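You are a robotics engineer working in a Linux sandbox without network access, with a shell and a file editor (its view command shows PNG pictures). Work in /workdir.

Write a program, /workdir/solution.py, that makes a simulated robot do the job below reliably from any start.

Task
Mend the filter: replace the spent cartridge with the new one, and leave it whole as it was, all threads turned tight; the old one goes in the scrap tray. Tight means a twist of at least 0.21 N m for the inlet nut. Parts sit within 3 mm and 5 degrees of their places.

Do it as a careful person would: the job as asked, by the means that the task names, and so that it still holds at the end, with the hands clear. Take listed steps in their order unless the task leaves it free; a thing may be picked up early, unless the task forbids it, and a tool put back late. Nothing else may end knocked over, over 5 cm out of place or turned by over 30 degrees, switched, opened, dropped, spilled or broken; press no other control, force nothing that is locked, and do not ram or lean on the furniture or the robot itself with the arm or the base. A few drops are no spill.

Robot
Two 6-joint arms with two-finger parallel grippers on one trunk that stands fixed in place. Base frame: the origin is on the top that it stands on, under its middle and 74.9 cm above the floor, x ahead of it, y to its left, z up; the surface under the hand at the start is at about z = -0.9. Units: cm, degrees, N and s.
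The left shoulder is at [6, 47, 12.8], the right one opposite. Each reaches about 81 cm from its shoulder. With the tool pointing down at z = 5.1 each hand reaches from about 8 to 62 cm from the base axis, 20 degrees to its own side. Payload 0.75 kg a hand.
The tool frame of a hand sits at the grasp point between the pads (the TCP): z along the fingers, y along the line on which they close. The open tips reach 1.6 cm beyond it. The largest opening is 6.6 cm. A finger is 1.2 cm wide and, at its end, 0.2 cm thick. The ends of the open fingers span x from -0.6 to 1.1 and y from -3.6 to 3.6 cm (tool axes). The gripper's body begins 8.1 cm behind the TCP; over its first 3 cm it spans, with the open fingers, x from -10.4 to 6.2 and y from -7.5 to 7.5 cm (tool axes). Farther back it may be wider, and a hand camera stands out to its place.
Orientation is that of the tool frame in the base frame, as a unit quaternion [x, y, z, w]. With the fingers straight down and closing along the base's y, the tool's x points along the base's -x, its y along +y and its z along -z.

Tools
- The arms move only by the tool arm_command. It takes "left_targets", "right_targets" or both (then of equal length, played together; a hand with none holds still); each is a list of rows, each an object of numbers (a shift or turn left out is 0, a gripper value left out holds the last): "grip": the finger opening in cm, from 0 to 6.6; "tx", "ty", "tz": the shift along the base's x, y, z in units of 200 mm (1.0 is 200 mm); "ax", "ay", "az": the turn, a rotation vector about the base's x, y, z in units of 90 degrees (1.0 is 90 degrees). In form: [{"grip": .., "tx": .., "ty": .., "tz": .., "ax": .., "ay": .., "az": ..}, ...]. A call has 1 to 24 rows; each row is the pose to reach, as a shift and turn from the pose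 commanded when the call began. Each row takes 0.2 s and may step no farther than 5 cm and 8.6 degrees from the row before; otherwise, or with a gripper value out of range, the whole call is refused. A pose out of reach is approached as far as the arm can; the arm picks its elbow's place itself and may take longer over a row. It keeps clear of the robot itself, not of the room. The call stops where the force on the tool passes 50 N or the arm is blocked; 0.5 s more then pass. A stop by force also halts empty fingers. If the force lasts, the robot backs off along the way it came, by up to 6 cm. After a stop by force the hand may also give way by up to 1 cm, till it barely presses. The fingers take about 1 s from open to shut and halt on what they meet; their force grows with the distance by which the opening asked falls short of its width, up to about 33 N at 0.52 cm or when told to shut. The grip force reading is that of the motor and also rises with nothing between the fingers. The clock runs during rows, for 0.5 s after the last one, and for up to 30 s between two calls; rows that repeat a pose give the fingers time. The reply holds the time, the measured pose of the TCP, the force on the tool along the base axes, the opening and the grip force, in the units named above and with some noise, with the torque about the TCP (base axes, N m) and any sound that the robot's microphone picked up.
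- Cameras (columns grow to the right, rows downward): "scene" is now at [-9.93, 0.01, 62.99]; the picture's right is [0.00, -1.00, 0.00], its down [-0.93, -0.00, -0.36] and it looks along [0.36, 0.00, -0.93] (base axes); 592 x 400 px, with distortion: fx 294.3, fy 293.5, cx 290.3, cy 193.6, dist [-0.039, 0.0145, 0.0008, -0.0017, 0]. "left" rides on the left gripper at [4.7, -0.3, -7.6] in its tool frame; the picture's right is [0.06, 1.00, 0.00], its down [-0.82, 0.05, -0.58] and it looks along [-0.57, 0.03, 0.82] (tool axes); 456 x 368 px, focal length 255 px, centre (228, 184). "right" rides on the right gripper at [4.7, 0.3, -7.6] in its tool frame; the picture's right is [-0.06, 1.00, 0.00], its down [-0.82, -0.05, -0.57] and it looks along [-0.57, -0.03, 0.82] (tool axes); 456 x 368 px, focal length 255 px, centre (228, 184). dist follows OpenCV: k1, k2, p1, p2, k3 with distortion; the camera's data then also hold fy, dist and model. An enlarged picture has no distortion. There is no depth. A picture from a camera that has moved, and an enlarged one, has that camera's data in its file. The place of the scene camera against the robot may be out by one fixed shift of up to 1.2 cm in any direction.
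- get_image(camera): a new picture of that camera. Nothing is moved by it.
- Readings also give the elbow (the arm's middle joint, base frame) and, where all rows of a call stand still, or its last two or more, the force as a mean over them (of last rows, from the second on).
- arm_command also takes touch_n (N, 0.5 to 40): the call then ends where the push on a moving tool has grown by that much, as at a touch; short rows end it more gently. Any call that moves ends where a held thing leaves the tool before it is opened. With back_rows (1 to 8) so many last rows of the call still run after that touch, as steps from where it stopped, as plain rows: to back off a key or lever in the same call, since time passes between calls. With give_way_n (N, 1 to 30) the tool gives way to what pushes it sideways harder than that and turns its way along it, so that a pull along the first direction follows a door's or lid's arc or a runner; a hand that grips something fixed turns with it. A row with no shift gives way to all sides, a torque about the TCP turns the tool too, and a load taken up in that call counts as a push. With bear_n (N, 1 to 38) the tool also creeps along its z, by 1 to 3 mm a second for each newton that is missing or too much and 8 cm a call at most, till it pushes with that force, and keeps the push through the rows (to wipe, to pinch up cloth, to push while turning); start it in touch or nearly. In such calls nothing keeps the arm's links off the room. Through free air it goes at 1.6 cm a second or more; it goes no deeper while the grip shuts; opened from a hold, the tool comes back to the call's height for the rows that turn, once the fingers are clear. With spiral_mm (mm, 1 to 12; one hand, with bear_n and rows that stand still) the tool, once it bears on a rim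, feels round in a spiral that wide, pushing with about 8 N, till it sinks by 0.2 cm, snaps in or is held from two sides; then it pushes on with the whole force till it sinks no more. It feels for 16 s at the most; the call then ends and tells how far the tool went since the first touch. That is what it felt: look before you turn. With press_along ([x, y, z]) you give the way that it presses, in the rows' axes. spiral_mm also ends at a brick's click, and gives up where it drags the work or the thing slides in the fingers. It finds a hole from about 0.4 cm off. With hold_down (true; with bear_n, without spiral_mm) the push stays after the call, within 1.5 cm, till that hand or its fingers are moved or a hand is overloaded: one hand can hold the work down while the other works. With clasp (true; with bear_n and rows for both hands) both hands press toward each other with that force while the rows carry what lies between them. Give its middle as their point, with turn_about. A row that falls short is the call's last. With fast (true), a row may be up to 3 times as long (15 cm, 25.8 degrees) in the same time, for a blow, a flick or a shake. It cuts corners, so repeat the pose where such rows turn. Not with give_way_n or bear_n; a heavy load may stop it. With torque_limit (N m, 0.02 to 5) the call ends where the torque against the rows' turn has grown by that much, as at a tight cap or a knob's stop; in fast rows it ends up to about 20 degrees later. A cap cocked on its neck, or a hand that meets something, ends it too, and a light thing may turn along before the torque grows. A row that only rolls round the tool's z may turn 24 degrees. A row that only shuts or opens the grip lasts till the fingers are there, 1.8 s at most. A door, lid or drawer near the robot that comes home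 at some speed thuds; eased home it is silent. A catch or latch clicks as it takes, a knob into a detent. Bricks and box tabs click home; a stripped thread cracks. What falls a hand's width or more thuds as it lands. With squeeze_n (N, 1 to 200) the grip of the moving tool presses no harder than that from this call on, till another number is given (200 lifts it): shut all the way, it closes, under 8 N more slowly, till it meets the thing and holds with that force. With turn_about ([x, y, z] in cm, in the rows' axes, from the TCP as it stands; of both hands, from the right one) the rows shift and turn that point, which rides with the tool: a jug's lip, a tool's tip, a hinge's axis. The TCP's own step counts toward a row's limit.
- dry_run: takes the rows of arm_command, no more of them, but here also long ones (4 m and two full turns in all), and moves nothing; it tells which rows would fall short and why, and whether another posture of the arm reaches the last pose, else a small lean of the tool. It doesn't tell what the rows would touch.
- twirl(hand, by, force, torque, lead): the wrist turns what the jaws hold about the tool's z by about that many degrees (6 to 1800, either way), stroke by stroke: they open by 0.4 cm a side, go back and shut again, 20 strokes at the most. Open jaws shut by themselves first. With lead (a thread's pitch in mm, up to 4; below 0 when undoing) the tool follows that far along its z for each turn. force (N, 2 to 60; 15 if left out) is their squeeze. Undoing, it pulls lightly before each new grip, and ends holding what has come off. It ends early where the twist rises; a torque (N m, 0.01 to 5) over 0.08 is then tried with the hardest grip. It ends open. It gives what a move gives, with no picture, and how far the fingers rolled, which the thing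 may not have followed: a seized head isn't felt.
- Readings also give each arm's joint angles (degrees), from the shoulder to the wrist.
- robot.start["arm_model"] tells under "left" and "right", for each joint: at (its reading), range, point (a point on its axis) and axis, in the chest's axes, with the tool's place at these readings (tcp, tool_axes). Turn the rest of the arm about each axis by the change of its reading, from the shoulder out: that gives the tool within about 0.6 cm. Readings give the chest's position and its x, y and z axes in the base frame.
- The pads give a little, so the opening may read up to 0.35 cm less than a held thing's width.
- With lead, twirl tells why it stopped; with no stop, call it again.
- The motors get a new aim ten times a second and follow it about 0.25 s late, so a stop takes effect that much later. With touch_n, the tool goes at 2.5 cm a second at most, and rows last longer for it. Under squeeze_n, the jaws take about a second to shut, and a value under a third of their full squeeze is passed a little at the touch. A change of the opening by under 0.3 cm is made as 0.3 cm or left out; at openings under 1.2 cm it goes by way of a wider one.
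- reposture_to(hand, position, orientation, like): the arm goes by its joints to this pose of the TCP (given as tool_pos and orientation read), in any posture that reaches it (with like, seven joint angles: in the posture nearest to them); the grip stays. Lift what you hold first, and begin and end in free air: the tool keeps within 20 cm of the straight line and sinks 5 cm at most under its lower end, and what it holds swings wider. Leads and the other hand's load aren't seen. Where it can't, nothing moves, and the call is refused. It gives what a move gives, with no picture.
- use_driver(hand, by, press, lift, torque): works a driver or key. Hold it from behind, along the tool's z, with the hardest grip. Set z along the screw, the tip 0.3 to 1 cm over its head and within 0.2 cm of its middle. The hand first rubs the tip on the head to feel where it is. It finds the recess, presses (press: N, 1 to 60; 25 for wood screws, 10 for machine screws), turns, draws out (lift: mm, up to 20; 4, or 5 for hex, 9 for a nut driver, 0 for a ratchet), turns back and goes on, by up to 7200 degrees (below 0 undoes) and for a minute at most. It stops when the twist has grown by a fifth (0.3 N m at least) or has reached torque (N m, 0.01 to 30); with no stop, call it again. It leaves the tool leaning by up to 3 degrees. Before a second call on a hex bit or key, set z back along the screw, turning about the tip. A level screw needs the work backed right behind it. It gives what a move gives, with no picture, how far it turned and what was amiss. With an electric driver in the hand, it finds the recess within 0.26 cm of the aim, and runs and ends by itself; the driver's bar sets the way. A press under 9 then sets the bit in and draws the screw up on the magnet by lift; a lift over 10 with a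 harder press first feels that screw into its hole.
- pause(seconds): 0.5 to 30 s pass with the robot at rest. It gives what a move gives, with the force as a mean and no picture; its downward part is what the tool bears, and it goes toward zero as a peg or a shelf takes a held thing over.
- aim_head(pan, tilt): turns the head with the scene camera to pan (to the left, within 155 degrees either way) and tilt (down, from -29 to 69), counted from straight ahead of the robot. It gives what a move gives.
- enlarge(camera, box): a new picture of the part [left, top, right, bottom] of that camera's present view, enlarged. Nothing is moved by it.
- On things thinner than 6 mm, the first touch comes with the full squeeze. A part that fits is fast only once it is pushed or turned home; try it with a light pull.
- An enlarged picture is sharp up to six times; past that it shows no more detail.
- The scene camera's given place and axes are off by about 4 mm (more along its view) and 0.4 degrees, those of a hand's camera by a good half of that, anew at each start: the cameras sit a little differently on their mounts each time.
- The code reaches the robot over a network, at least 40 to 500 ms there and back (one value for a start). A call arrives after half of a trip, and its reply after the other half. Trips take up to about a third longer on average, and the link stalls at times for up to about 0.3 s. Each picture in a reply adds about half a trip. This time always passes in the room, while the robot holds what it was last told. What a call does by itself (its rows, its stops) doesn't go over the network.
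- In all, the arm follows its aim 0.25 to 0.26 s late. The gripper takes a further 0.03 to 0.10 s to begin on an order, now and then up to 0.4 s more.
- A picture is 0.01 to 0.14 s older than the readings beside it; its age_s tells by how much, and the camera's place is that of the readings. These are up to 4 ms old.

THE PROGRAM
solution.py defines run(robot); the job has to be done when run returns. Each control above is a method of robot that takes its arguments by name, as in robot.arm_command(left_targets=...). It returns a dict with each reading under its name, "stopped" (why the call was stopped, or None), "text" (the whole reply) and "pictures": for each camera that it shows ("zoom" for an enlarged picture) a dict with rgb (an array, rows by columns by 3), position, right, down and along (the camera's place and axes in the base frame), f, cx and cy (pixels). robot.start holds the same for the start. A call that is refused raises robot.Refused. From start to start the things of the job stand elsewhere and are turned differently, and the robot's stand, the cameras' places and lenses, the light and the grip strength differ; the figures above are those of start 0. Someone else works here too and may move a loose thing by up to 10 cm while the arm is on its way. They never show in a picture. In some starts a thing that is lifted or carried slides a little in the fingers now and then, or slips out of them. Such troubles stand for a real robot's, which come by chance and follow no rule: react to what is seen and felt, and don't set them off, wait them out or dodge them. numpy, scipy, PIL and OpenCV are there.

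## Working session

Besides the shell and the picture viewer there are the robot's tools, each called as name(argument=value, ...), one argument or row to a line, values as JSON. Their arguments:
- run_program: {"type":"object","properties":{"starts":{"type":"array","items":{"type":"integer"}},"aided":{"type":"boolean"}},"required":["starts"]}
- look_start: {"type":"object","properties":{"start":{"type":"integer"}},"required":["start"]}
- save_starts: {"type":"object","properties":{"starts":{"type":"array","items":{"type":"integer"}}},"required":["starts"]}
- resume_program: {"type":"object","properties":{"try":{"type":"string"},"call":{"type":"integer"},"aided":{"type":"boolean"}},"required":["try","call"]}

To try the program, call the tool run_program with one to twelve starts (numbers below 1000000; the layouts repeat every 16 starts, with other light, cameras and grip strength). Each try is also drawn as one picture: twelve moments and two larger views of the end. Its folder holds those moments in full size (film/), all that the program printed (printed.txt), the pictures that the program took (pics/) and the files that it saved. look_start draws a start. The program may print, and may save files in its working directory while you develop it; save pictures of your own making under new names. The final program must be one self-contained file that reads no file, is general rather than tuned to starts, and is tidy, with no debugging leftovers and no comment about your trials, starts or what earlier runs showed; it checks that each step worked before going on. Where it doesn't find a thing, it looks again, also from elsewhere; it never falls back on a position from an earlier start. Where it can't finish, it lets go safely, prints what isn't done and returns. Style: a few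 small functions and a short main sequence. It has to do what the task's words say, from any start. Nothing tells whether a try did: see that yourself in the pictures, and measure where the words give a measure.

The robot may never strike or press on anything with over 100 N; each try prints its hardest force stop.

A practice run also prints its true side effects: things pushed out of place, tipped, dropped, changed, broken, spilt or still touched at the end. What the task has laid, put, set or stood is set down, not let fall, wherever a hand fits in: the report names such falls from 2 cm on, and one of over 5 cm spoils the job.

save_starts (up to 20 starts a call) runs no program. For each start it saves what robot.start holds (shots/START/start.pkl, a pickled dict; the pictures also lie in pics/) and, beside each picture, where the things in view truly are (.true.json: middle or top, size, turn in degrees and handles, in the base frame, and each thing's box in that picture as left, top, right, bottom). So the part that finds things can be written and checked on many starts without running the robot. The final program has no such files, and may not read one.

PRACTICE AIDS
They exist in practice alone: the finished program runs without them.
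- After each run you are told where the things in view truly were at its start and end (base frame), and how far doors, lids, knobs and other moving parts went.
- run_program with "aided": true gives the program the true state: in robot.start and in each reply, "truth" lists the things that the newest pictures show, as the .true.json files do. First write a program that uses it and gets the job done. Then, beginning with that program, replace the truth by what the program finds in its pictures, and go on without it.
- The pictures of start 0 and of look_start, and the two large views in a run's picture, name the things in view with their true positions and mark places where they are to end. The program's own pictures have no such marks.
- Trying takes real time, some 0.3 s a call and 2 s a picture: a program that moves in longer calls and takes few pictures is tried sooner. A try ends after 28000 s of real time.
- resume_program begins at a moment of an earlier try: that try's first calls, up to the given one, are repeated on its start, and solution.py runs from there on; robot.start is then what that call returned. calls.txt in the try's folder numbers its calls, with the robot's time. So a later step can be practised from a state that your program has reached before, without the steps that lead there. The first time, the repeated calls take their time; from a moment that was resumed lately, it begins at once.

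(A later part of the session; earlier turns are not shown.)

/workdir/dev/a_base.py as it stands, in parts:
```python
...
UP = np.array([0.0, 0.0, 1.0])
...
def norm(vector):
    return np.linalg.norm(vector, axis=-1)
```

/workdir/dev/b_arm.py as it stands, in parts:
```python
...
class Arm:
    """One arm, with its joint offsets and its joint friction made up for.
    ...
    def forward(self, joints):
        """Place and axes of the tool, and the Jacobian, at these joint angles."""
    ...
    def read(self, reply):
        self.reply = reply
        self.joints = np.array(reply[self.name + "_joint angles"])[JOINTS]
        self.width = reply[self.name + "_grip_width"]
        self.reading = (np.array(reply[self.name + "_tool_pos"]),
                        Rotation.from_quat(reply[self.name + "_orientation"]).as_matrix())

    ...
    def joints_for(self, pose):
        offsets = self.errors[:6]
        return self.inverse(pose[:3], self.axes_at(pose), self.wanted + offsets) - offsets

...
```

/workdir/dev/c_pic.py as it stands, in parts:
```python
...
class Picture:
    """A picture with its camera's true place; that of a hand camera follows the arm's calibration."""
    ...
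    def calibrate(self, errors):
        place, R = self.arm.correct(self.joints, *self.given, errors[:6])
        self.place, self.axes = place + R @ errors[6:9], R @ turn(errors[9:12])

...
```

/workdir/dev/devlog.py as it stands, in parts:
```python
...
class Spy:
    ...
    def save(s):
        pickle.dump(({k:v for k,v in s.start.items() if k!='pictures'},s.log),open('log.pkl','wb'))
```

View /workdir/pics/m1.png

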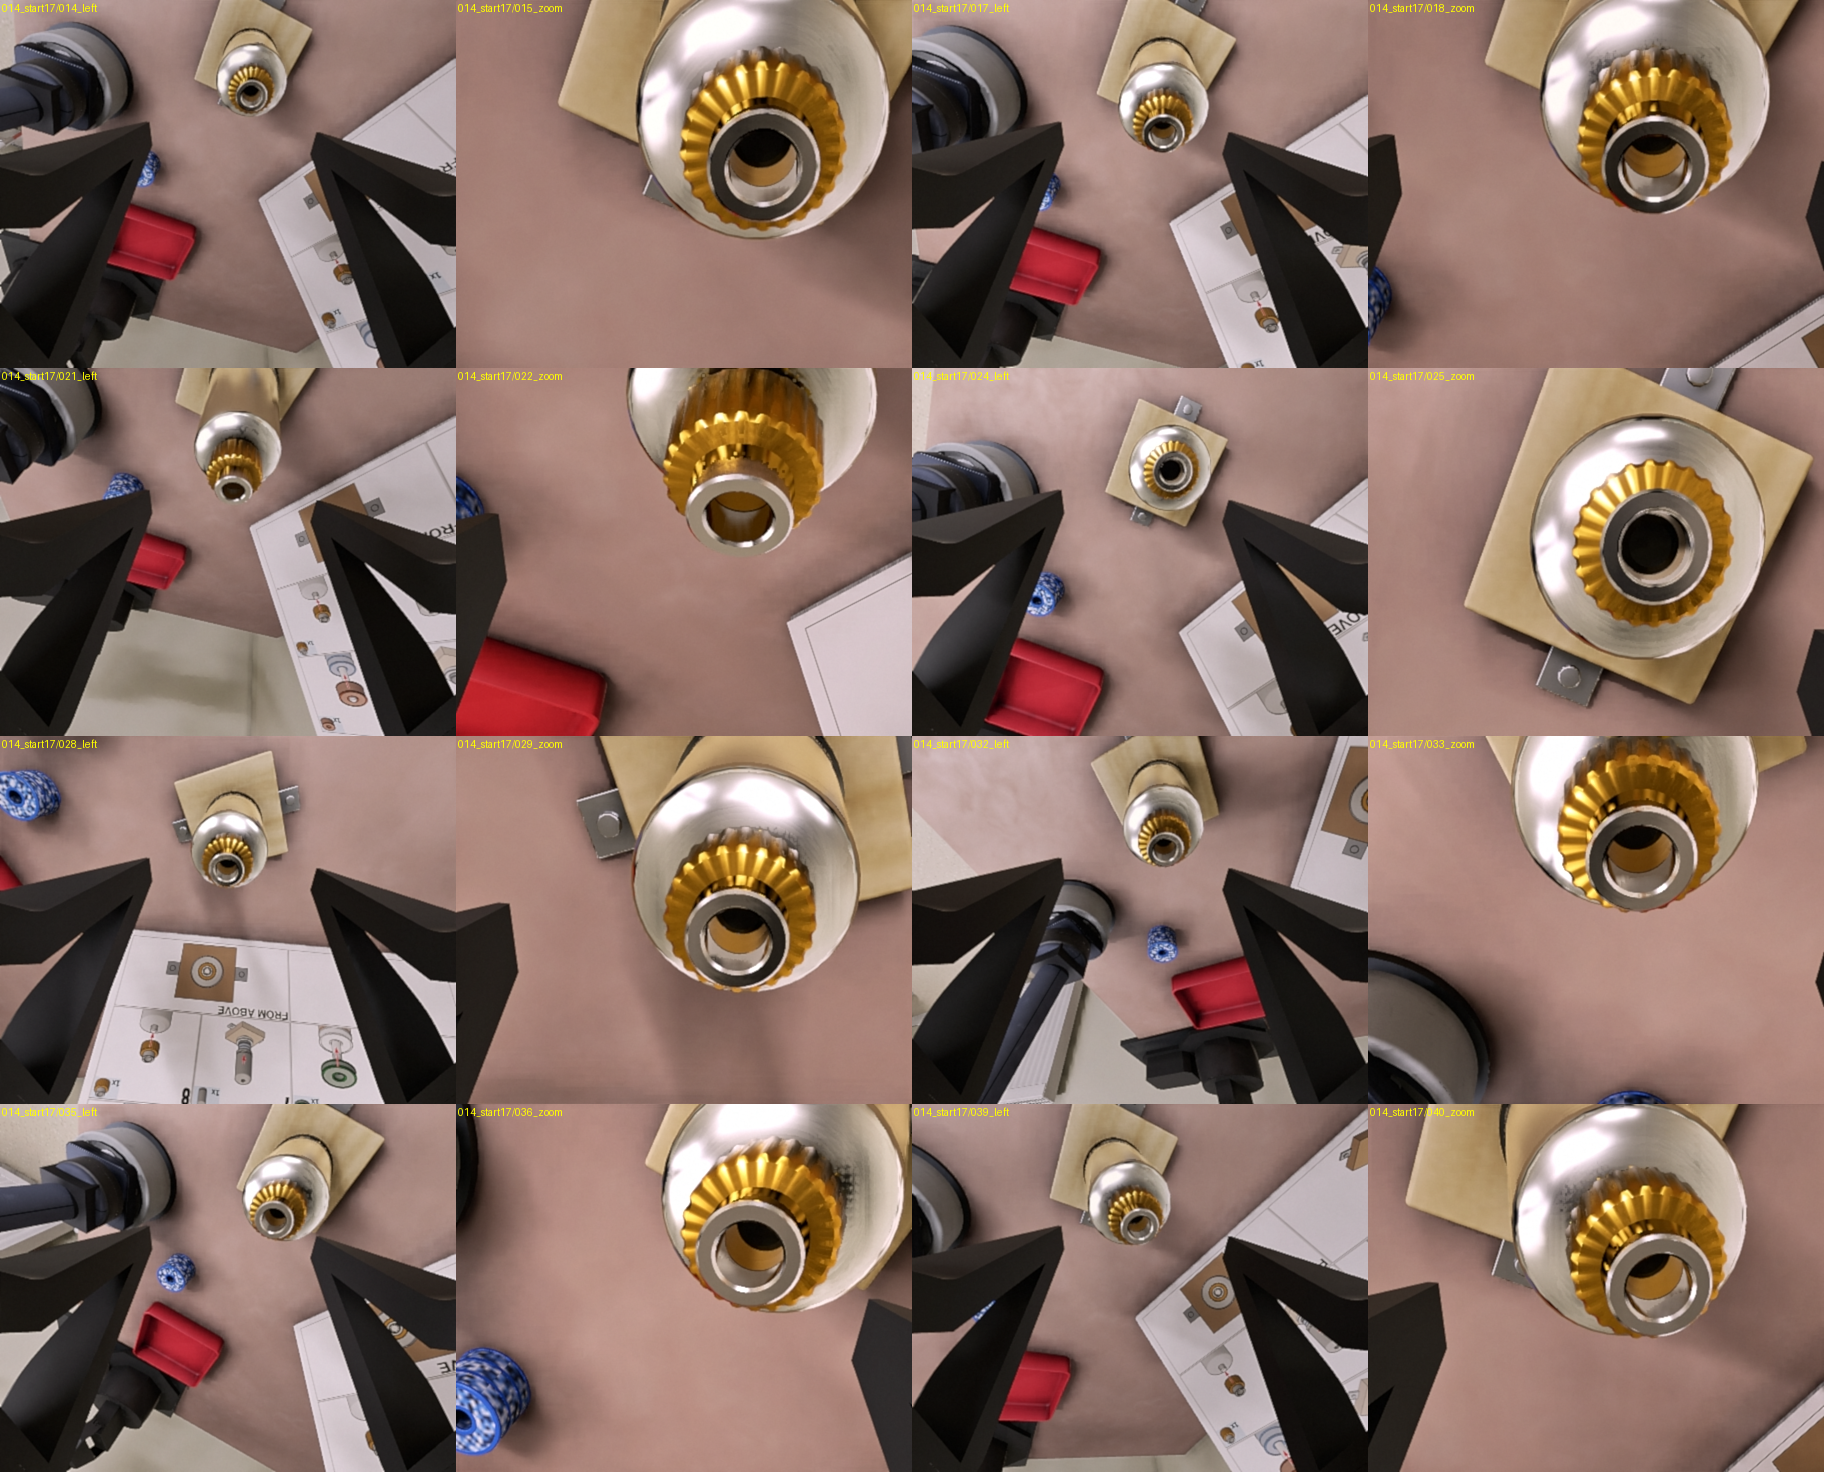

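View /workdir/pics/m2.png

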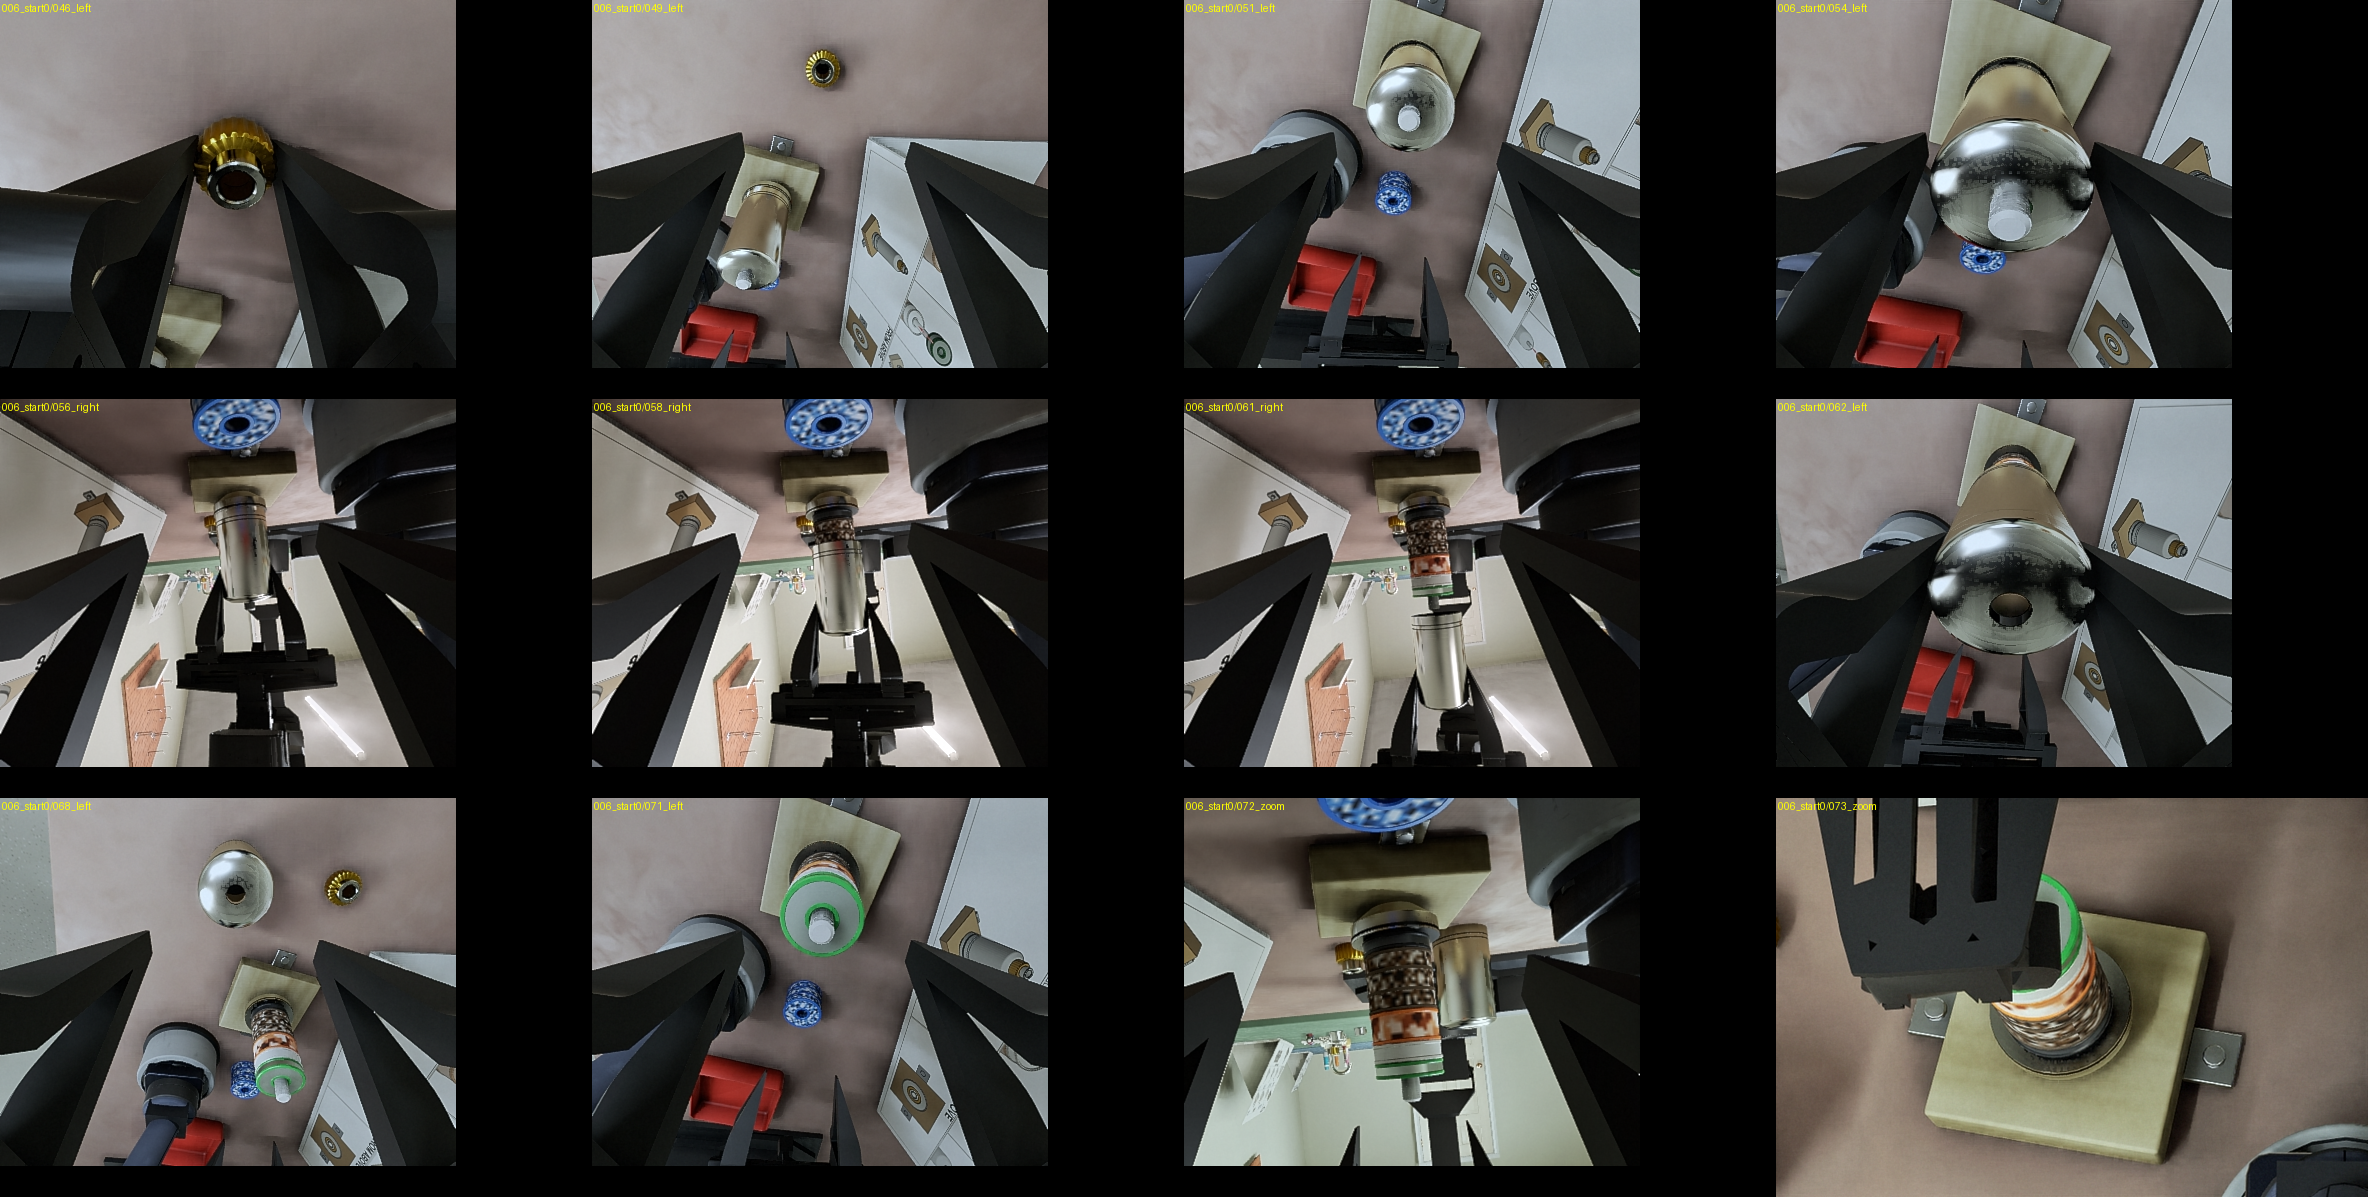

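```bash
cd /workdir && cat > dev/off.py <<'E'
"""offline helpers"""
import pickle, glob, json, os, sys, time
from PIL import Image
def load_code(*parts):
    g={}
    for p in parts: exec(compile(open(f'/workdir/dev/{p}.py').read(),f'/workdir/dev/{p}.py','exec'),g)
    return g
RUNS=['012_start0','014_start17','013_start18','013_start19','014_start20','013_start21','013_start22','014_start23','014_start24','014_start25','014_start26','014_start27','014_start28','014_start29','014_start30','014_start31']
import numpy as np
np.set_printoptions(precision=2, suppress=True, linewidth=190)
class Fake:
    def __init__(s,start): s.start=start
def load(run):
    d=f'/workdir/runs/{run}'
    start,log=pickle.load(open(d+'/log.pkl','rb'))
    out=[]; last=start
    for i,(name,kw,r) in enumerate(log):
        if 'left_joint angles' in r: last=r
        for c,p in r.get('pictures',{}).items():
            f=f'{d}/pics/{i+1:03d}_{c}.png'
            if not os.path.exists(f): continue
            out.append(dict(i=i+1,kind=c,cam=kw.get('camera'),data=p,file=f,reply=last,truth=r.get('truth')))
    return start,log,out
def pic(G,e,arm=None):
    data=dict(e['data']); data['rgb']=np.array(Image.open(e['file']).convert('RGB'))
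    if arm: arm.read(e['reply'])
    return G['Picture'](data,arm)
E
python3 - <<'E'
import sys; sys.path.insert(0,'/workdir/dev')
from off import *
for r in RUNS:
    start,log,out=load(r)
    T={}
    for t in start['truth']: T[t['name']]=t
    for e in out:
        for t in e['truth'] or []: T.setdefault(t['name'],t)
    print(r,len(out),[ (k[:9],T[k]['size'][0],T[k]['size'][2],T[k]['centre'][2]) for k in ('inlet nut','filter housing','new cartridge','scrap tray') if k in T])
print(T)
E
```

```text
012_start0 2 [('inlet nut', 3.0, 2.4, 13.3), ('filter ho', 5.1, 8.9, 7.5), ('new cartr', 4.2, 3.5, 0.9), ('scrap tra', 12.6, 3.5, 0.9)]
014_start17 9 [('inlet nut', 3.0, 2.4, 13.7), ('filter ho', 5.1, 8.9, 7.8), ('new cartr', 4.2, 3.5, 1.2), ('scrap tra', 13.8, 3.3, 1.1)]
013_start18 4 [('inlet nut', 3.1, 2.5, 14.2), ('filter ho', 5.4, 9.4, 8.2), ('new cartr', 4.4, 3.7, 1.3), ('scrap tra', 13.8, 3.7, 1.2)]
013_start19 2 [('inlet nut', 3.0, 2.5, 13.5), ('filter ho', 5.2, 9.1, 7.7), ('new cartr', 4.2, 3.6, 1.0), ('scrap tra', 13.5, 3.4, 0.8)]
014_start20 8 [('inlet nut', 3.1, 2.5, 14.9), ('filter ho', 5.3, 9.3, 8.7), ('new cartr', 4.4, 3.7, 1.8), ('scrap tra', 13.4, 3.7, 1.8)]
013_start21 10 [('inlet nut', 3.1, 2.5, 13.7), ('filter ho', 5.2, 9.2, 7.6), ('new cartr', 4.3, 3.6, 0.9), ('scrap tra', 12.1, 3.3, 0.7)]
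013_start22 4 [('inlet nut', 3.2, 2.6, 14.5), ('filter ho', 5.4, 9.5, 8.2), ('new cartr', 4.4, 3.8, 1.2), ('scrap tra', 13.9, 3.5, 1.0)]
014_start23 5 [('inlet nut', 3.1, 2.5, 14.6), ('filter ho', 5.3, 9.3, 8.6), ('new cartr', 4.4, 3.7, 1.7), ('scrap tra', 13.2, 3.2, 1.5)]
014_start24 8 [('inlet nut', 3.1, 2.5, 14.8), ('filter ho', 5.4, 9.4, 8.8), ('new cartr', 4.4, 3.7, 1.8), ('scrap tra', 14.0, 3.5, 1.7)]
014_start25 8 [('inlet nut', 3.0, 2.4, 13.3), ('filter ho', 5.1, 9.0, 7.5), ('new cartr', 4.2, 3.5, 0.9), ('scrap tra', 13.0, 3.2, 0.7)]
014_start26 8 [('inlet nut', 3.0, 2.4, 13.4), ('filter ho', 5.1, 8.9, 7.7), ('new cartr', 4.2, 3.5, 1.1), ('scrap tra', 12.8, 3.6, 1.1)]
014_start27 7 [('inlet nut', 3.0, 2.5, 13.8), ('filter ho', 5.2, 9.1, 7.9), ('new cartr', 4.3, 3.6, 1.2), ('scrap tra', 12.8, 3.4, 1.1)]
014_start28 7 [('inlet nut', 3.1, 2.5, 13.5), ('filter ho', 5.3, 9.2, 7.7), ('new cartr', 4.3, 3.6, 0.9), ('scrap tra', 12.0, 3.4, 0.8)]
014_start29 8 [('inlet nut', 3.0, 2.4, 13.5), ('filter ho', 5.1, 8.9, 7.8), ('new cartr', 4.2, 3.5, 1.2), ('scrap tra', 12.2, 3.5, 1.2)]
014_start30 7 [('inlet nut', 3.0, 2.5, 13.6), ('filter ho', 5.2, 9.1, 7.7), ('new cartr', 4.3, 3.6, 1.0), ('scrap tra', 12.9, 3.7, 1.0)]
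014_start31 10 [('inlet nut', 3.0, 2.4, 13.7), ('filter ho', 5.1, 9.0, 8.0), ('new cartr', 4.2, 3.6, 1.3), ('scrap tra', 12.3, 3.4, 1.2)]
{'new cartridge': {'name': 'new cartridge', 'centre': [24.9, 11.4, 1.3], 'size': [4.2, 4.2, 3.6], 'yaw': 72.0, 'tilt': 0, 'foot_top_z': [-0.5, 3.1]}, 'filter housing': {'name': 'filter housing', 'centre': [14.9, 10.0, 8.0], 'size': [5.1, 5.0, 9.0], 'yaw': -101.0, 'tilt': 0, 'foot_top_z': [3.5, 12.5]}, 'inlet nut': {'name': 'inlet nut', 'centre': [14.9, 10.0, 13.7], 'size': [3.0, 3.0, 2.4], 'yaw': -101.0, 'tilt': 0, 'foot_top_z': [12.5, 14.9]}, 'scrap': {'name': 'scrap', 'top': [5.3, -23.8, -0.1], 'size': [11.7, 11.7], 'yaw': -101.0}, 'leaflet': {'name': 'leaflet', 'centre': [42.1, -2.1, 12.4], 'size': [40.8, 18.7, 25.8], 'yaw': -114.0, 'tilt': 0, 'foot_top_z': [-0.5, 25.3]}, 'scrap tray': {'name': 'scrap tray', 'centre': [5.3, -23.8, 1.2], 'size': [12.3, 12.3, 3.4], 'yaw': -101.0, 'tilt': 0, 'foot_top_z': [-0.5, 3.0]}}
```

```bash
cd /workdir && python3 - <<'E'
import re
s=open('dev/off.py').read()
s=s.replace("""            f=f'{d}/pics/{i+1:03d}_{c}.png'
            if not os.path.exists(f): continue
""","""            f=next((x for x,j in files if x.endswith(c+'.png') and np.allclose(j['position'],p['position'],atol=.02) and abs(j['f']-p['f'])<.1 and x not in used),None)
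            if f is None: continue
            used.add(f)
""").replace("    out=[]; last=start\n","    out=[]; last=start; used=set()\n    files=[(x,json.load(open(x[:-4]+'.json'))) for x in sorted(glob.glob(d+'/pics/*.png')) if not os.path.basename(x).startswith('000')]\n")
open('dev/off.py','w').write(s)
E
cat runs/014_start17/pics/015_zoom.json; echo; head -20 runs/014_start17/calls.txt | cut -c1-150; python3 - <<'E'
import sys; sys.path.insert(0,'/workdir/dev')
from off import *
for r in RUNS[:3]:
    start,log,out=load(r); print(r,len(out),[e['kind'] for e in out])
print(out[4]['data'])
E
```

```text
{"position": [15.6, 13.32, 30.33], "right": [0.9397, 0.3418, 0.0062], "down": [0.2775, -0.7733, 0.5701], "along": [0.1997, -0.5341, -0.8215], "f": 919.1, "cx": 222.8, "cy": 482.8, "age_s": 0.042}
1 3.8 s arm_command
2 4.8 s reposture_to
3 10.4 s arm_command
4 11.5 s arm_command
5 12.4 s reposture_to
6 13.8 s aim_head
7 14.0 s get_image
8 14.3 s enlarge
9 20.0 s arm_command
10 20.2 s get_image
11 21.6 s arm_command
12 21.8 s get_image
13 22.1 s enlarge
14 23.9 s arm_command
15 24.1 s get_image
16 24.4 s enlarge
17 26.5 s arm_command
18 26.7 s get_image
19 27.0 s enlarge
20 29.9 s arm_command
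012_start0 29 ['scene', 'zoom', 'left', 'left', 'zoom', 'left', 'zoom', 'left', 'zoom', 'left', 'zoom', 'left', 'zoom', 'left', 'zoom', 'left', 'zoom', 'left', 'zoom', 'left', 'zoom', 'left', 'zoom', 'left', 'zoom', 'left', 'zoom', 'left', 'zoom']
014_start17 25 ['scene', 'zoom', 'left', 'left', 'zoom', 'left', 'zoom', 'left', 'zoom', 'left', 'zoom', 'left', 'zoom', 'left', 'zoom', 'left', 'zoom', 'left', 'zoom', 'left', 'zoom', 'left', 'zoom', 'left', 'zoom']
013_start18 29 ['scene', 'zoom', 'left', 'left', 'zoom', 'left', 'zoom', 'left', 'zoom', 'left', 'zoom', 'left', 'zoom', 'left', 'zoom', 'left', 'zoom', 'left', 'zoom', 'left', 'zoom', 'left', 'zoom', 'left', 'zoom', 'left', 'zoom', 'left', 'zoom']
{'position': array([11.34, 14.87, 30.95]), 'right': array([0.97, 0.23, 0.  ]), 'down': array([ 0.19, -0.8 ,  0.57]), 'along': array([ 0.14, -0.55, -0.82]), 'f': 925.7, 'cx': 233.8, 'cy': 484.8, 'age_s': 0.023}
```

```bash
cd /workdir && cat > dev/d_rim.py <<'E'
def edge_field(picture, blur):
    """Edge strength, evened out over the picture, with its doubled direction as a complex number."""
    smooth = cv2.GaussianBlur(np.sqrt(picture.rgb + 4), (0, 0), 0.8)
    slope = cv2.Scharr(smooth, -1, 1, 0) / 32 + 1j * cv2.Scharr(smooth, -1, 0, 1) / 32
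    power = (np.abs(slope) ** 2).sum(-1)
    field = (slope ** 2).sum(-1) / np.sqrt((power + 0.01) * (cv2.GaussianBlur(power, (0, 0), 4) + 0.02))
    field = np.dstack([field.real, field.imag]).astype(np.float32)
    return cv2.GaussianBlur(field, (0, 0), blur) if blur else field


def rim_scores(picture, field, rims, tops, axes, count):
    """How well the edges follow these circles [radius, height], for each top centre and axis."""
    angles = np.linspace(0, 2 * np.pi, count, endpoint=False)
    u = np.cross(axes, [0, 1, 0.01])
    u /= norm(u)[:, None]
    outward = u[:, None] * np.cos(angles)[:, None] + np.cross(axes, u)[:, None] * np.sin(angles)[:, None]
    points = (tops[:, None, None] + rims[:, 0, None, None] * outward[:, None]
              + rims[:, 1, None, None] * axes[:, None, None])
    pixels = picture.pixels(points).astype(np.float32)
    along = np.roll(pixels, 1, 2) - np.roll(pixels, -1, 2)
    along = along[..., 0] + 1j * along[..., 1]
    seen = cv2.remap(field, pixels.reshape(len(tops), -1, 2), None, cv2.INTER_LINEAR).reshape(pixels.shape)
    fit = -np.real((seen[..., 0] - 1j * seen[..., 1]) * along ** 2) / (np.abs(along) ** 2 + 1e-9)
    facing = ((picture.place - points[0]) * outward[0]).sum(-1) > 0
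    return fit[:, facing | (rims[:, 1:] > -0.3)].mean(-1)


def fit_rims(picture, rims, top, reach, axis=UP):
    """Top centre, axis and score of a round part; reach is how far to seek: sideways, in depth, in tilt."""
    sight = (top - picture.place) / norm(top - picture.place)
    side = np.cross(sight, picture.axes[:, 1])
    side /= norm(side)
    shifts = np.array([side * reach[0], np.cross(sight, side) * reach[0], sight * reach[1]])
    tilts = np.array([side, np.cross(axis, side)]) * np.radians(reach[2])
    pixel = norm(top - picture.place) / picture.focal[0]
    random = np.random.default_rng(0)
    spread = np.array([0.05, 0.05, 0.3, 3, 3]) / np.maximum([reach[0], *reach, reach[2]], 1e-3)
    trials = random.uniform(-1, 1, (int(np.clip(900 * reach[0] ** 2, 1500, 12000)), 5))
    for blur, shrink in zip([0.05 / pixel] * 3 + [0.02 / pixel] * 3 + [0] * 7, 0.8 ** np.arange(13)):
        axes = axis + trials[:, 3:] @ tilts
        axes /= norm(axes)[:, None]
        tops = top + trials[:, :3] @ shifts
        scores = rim_scores(picture, picture.edges(blur), rims, tops, axes, 32 if blur else 72)
        order = np.argsort(-scores)[:int(60 * shrink) + 4]
        trials = np.resize(trials[order], (300, 5))
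        trials[len(order):] += random.normal(size=(300 - len(order), 5)) * np.minimum(spread, 0.5) * shrink
        trials = np.clip(trials, -1, 1)
    return tops[order[0]], axes[order[0]], scores[order[0]]


def _edges(self, blur):
    if not hasattr(self, "_f"): self._f = {}
    if blur not in self._f: self._f[blur] = edge_field(self, blur)
    return self._f[blur]
Picture.edges = _edges
E
cat >> dev/off.py <<'E'
import cv2
def draw(G,p,rims,top,axis=(0,0,1),scale=2,col=(0,255,0),im=None,txt=None):
    if im is None: im=cv2.resize(p.rgb.astype(np.uint8),None,fx=scale,fy=scale,interpolation=cv2.INTER_CUBIC)
    axis=np.array(axis,float); u=np.cross(axis,[0,1,.01]); u/=np.linalg.norm(u); v=np.cross(axis,u)
    a=np.linspace(0,2*np.pi,48,endpoint=False)[:,None]
    for r,z in np.array(rims)[:,:2]:
        o=u*np.cos(a)+v*np.sin(a); P=top+r*o+z*axis
        if z<=-.3: P=P[((p.place-P)*o).sum(1)>0]
        for q in p.pixels(P): cv2.circle(im,tuple(int(x) for x in np.round(((q+.5)*scale-.5)*16)),16,col,-1,cv2.LINE_AA,4)
    if txt: cv2.putText(im,txt,(5,20),0,.6,(255,255,0),2)
    return im
def sheet(ims,cols,name='m'):
    h=max(m.shape[0] for m in ims); w=max(m.shape[1] for m in ims)
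    W=np.zeros((h*((len(ims)+cols-1)//cols),w*min(cols,len(ims)),3),np.uint8)
    for i,m in enumerate(ims): W[(i//cols)*h:(i//cols)*h+m.shape[0],(i%cols)*w:(i%cols)*w+m.shape[1]]=m
    Image.fromarray(W).save(f'/workdir/pics/{name}.png')
def truths(start,out):
    T={}
    for t in start['truth']: T[t['name']]=t
    for e in out:
        for t in e['truth'] or []: T.setdefault(t['name'],t)
    return T
E
cat > dev/t1.py <<'E'
from off import *
G=load_code('a_base','b_arm','c_pic','d_rim'); globals().update(G)
SP=np.array([[.93,-.07],[.86,0],[.63,0],[.56,-.07]])
r=RUNS[int(sys.argv[1])]
start,log,out=load(r); T=truths(start,out)
nut=T['inlet nut']; top=np.array([*nut['centre'][:2],nut['foot_top_z'][1]]); s=T['filter housing']['size'][2]/8.9
arm=Arm(Fake(start),'left' if top[1]>0 else 'right')
ims=[]
for e in out:
    if e['kind']!='zoom' or e['cam']=='scene': continue
    p=pic(G,e,arm); t=time.time()
    c,ax,sc=fit_rims(p,SP*s,top,(2.0,1.5,0))
    print(c-top,round(sc,2),round(time.time()-t,2))
    im=draw(G,p,SP*s,c,ax,3); u=(p.pixels(c)*3).astype(int); u=np.clip(u,220,[456*3-220,368*3-220]); ims.append(im[u[1]-220:u[1]+220,u[0]-220:u[0]+220])
sheet(ims,4)
E
cd dev && python3 t1.py 1
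```

```text
[1.06 0.75 0.22] 1.18 0.19
[ 0.85  0.57 -0.1 ] 1.21 0.15
[ 0.73  0.64 -0.47] 1.09 0.16
[0.87 0.4  0.23] 1.22 0.15
[0.65 0.7  0.02] 1.17 0.15
[ 1.11  0.52 -0.11] 1.13 0.16
[ 0.74  0.8  -0.45] 1.14 0.16
[0.91 0.42 0.42] 1.18 0.18
[ 1.15  1.   -0.3 ] 1.22 0.15
[1.04 0.97 0.03] 1.19 0.15
[ 1.07  1.02 -0.57] 1.03 0.16
```

View /workdir/pics/m.png

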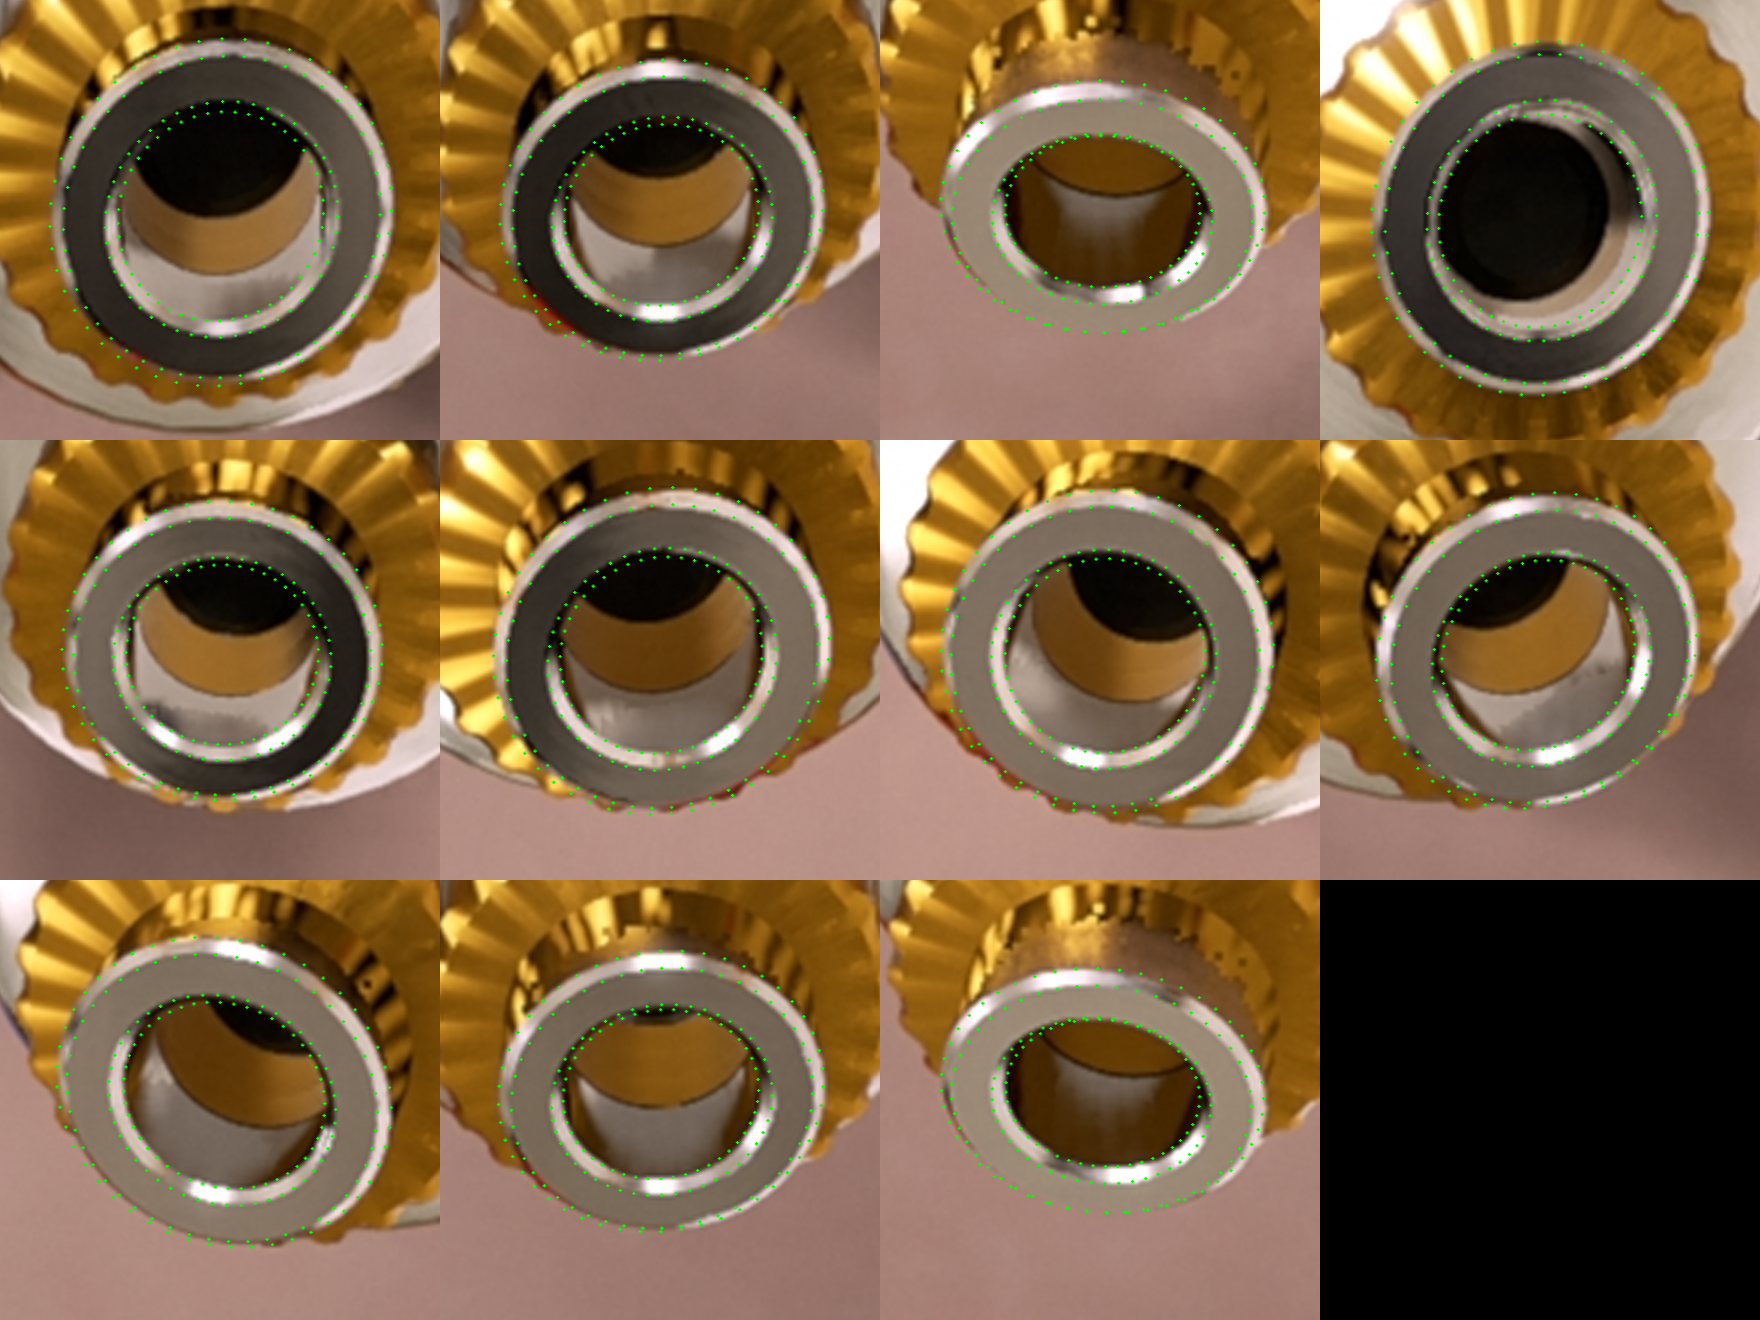

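```bash
cd /workdir/dev && cat > t2.py <<'E'
from off import *
G=load_code('a_base','b_arm','c_pic','d_rim'); globals().update(G)
SP=np.array([[.93,-.07],[.86,0],[.63,0],[.56,-.07]])
PRIOR=np.array([.4,.4,.4,2.5,2.5,2.5,.15,.15,.15,.2,.2,.2])
def solve(arm,obs,top,s,PRIOR=PRIOR):
    def res(x):
        out=[]
        for p,loc,s0 in obs:
            p.calibrate(x[:12]); l=(x[12:15]-p.place)@p.axes; d=norm(loc)
            out+=[*((l/norm(l)-loc/d)*d/.015),(norm(l)/d*s0/x[15]-1)/.01]
        return np.r_[out,x[:12]/PRIOR]
    f=least_squares(res,np.r_[arm.errors,top,s],loss='soft_l1',f_scale=2)
    return f.x,f
ALL={}
for r in RUNS:
    start,log,out=load(r); T=truths(start,out)
    nut=T['inlet nut']; top=np.array([*nut['centre'][:2],nut['foot_top_z'][1]]); s=T['filter housing']['size'][2]/8.9
    arm=Arm(Fake(start),'left' if top[1]>0 else 'right')
    ps=[pic(G,e,arm) for e in out if e['kind']=='zoom' and e['cam']!='scene']
    obs=[]; scs=[]
    for p in ps:
        c,ax,sc=fit_rims(p,SP*1.03,top,(2.0,1.5,0)); obs.append((p,(c-p.place)@p.axes,1.03)); scs.append(sc)
    x,f=solve(arm,obs,top,1.03); arm.errors=x[:12]
    obs=[]
    for p in ps:
        p.calibrate(x[:12]); c,ax,sc=fit_rims(p,SP*x[15],x[12:15],(.3,.5,0)); obs.append((p,(c-p.place)@p.axes,x[15]))
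    x,f=solve(arm,obs,top,x[15]); arm.errors=x[:12]
    R=f.fun[:-12].reshape(-1,4); C=np.linalg.inv(f.jac.T@f.jac)
    # posterior of TCP relative to the nut and of tilt
    J=arm.joints_for(np.r_[top-[0,0,.5],0,0,0])
    def q(x):
        P,Rr,_=arm.forward(J+x[:6]); return np.r_[(P-x[12:15])*10,np.degrees(Rr[:2,2])]
    D=np.array([(q(x+1e-3*d)-q(x))/1e-3 for d in np.eye(16)]).T
    print(r,'d',x[12:15]-top,'s %.3f %.3f'%(x[15],s),'rms',np.sqrt((norm(R[:,:3])**2).mean()).round(2),R[:,3].std().round(2),'min',np.min(scs).round(2),x[:12],np.sqrt(np.diag(D@C@D.T)))
    ALL[r]=x
pickle.dump(ALL,open('cal.pkl','wb'))
E
python3 t2.py
```

```text
012_start0 d [-0.62 -0.23  0.09] s 1.066 1.000 rms 0.67 0.17 min 1.14 [ 0.   -0.01  0.3   1.85  0.54 -2.66 -0.2  -0.3  -0.13  0.07 -0.15 -0.05] [0.13 0.29 0.33 0.09 0.41]
014_start17 d [-0.43 -0.6  -0.45] s 1.064 1.000 rms 0.93 0.19 min 1.03 [-0.    0.01 -0.08  3.5  -1.18 -1.49 -0.25  0.1  -0.3  -0.13  0.13  0.14] [0.18 0.28 0.4  0.15 0.4 ]
013_start18 d [-0.54 -0.5  -0.38] s 1.120 1.056 rms 0.97 0.21 min 1.03 [ 0.   -0.04  0.14  4.06 -0.92 -0.68  0.03 -0.11  0.37 -0.09 -0.05 -0.04] [0.15 0.27 0.35 0.11 0.42]
013_start19 d [0.69 0.15 0.11] s 1.077 1.022 rms 0.99 0.26 min 1.19 [-0.   -0.04  0.24 -1.24 -1.63  2.67  0.15 -0.03 -0.14 -0.17  0.05 -0.01] [0.13 0.28 0.34 0.12 0.41]
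014_start20 d [0.23 0.08 0.04] s 1.107 1.045 rms 0.63 0.12 min 1.26 [-0.   -0.04 -0.03 -0.7  -0.25 -0.2  -0.25 -0.17 -0.06  0.11  0.04  0.07] [0.16 0.28 0.35 0.1  0.43]
013_start21 d [-1.29 -0.21 -0.09] s 1.092 1.034 rms 0.6 0.19 min 0.79 [-0.    0.   -0.04  1.89  2.45  1.84  0.14  0.   -0.31 -0.02 -0.   -0.04] [0.15 0.27 0.32 0.17 0.39]
013_start22 d [ 0.94  0.05 -0.02] s 1.132 1.067 rms 0.76 0.18 min 1.16 [ 0.    0.01  0.24 -0.14 -2.91  0.34 -0.3  -0.05 -0.4  -0.03 -0.02  0.02] [0.13 0.26 0.31 0.12 0.41]
014_start23 d [0.33 0.33 0.22] s 1.110 1.045 rms 0.86 0.1 min 0.93 [-0.   -0.04  0.29 -1.86 -0.27 -1.81 -0.03 -0.08  0.12  0.12 -0.07 -0.03] [0.16 0.27 0.38 0.12 0.42]
014_start24 d [ 1.17 -0.15 -0.01] s 1.115 1.056 rms 0.78 0.18 min 1.07 [-0.    0.1  -0.16 -1.05 -2.67 -0.28 -0.18  0.1  -0.1   0.08  0.05  0.06] [0.16 0.27 0.35 0.13 0.42]
014_start25 d [ 0.27  0.29 -0.02] s 1.071 1.011 rms 0.42 0.14 min 1.08 [ 0.   -0.02 -0.05 -2.55  1.26 -2.17  0.02 -0.11  0.28  0.16  0.02  0.02] [0.15 0.27 0.4  0.09 0.42]
014_start26 d [-0.    0.14 -0.07] s 1.062 1.000 rms 0.64 0.22 min 0.8 [ 0.    0.    0.19 -1.05  0.3  -2.56  0.1  -0.18  0.21 -0.02 -0.05 -0.03] [0.17 0.26 0.36 0.17 0.39]
014_start27 d [-0.64 -0.29  0.1 ] s 1.081 1.022 rms 0.82 0.22 min 1.1 [ 0.   -0.03 -0.24  2.4   0.73  1.32  0.21  0.02  0.02  0.16  0.06 -0.  ] [0.16 0.3  0.39 0.11 0.42]
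014_start28 d [-0.44 -0.2   0.18] s 1.099 1.034 rms 0.92 0.19 min 1.1 [ 0.    0.03 -0.09  3.46 -0.53 -1.38 -0.01  0.13 -0.08 -0.07  0.09  0.08] [0.16 0.27 0.37 0.09 0.42]
014_start29 d [-0.49 -0.27 -0.38] s 1.059 1.000 rms 0.87 0.24 min 1.1 [-0.   -0.02  0.01  2.22 -0.14 -0.08 -0.3  -0.11 -0.01  0.12 -0.26 -0.12] [0.16 0.28 0.42 0.12 0.41]
014_start30 d [ 1.24 -0.47  0.27] s 1.089 1.022 rms 0.61 0.32 min 0.6 [ 0.    0.02 -0.23 -4.45 -0.34  4.49  0.15  0.16 -0.16 -0.08 -0.18 -0.12] [0.16 0.28 0.35 0.12 0.42]
014_start31 d [-1.   -0.42  0.06] s 1.071 1.011 rms 0.79 0.16 min 0.91 [ 0.   -0.01 -0.27  3.48  1.16  3.19  0.02 -0.02  0.12  0.14 -0.05 -0.06] [0.17 0.3  0.37 0.13 0.41]
```

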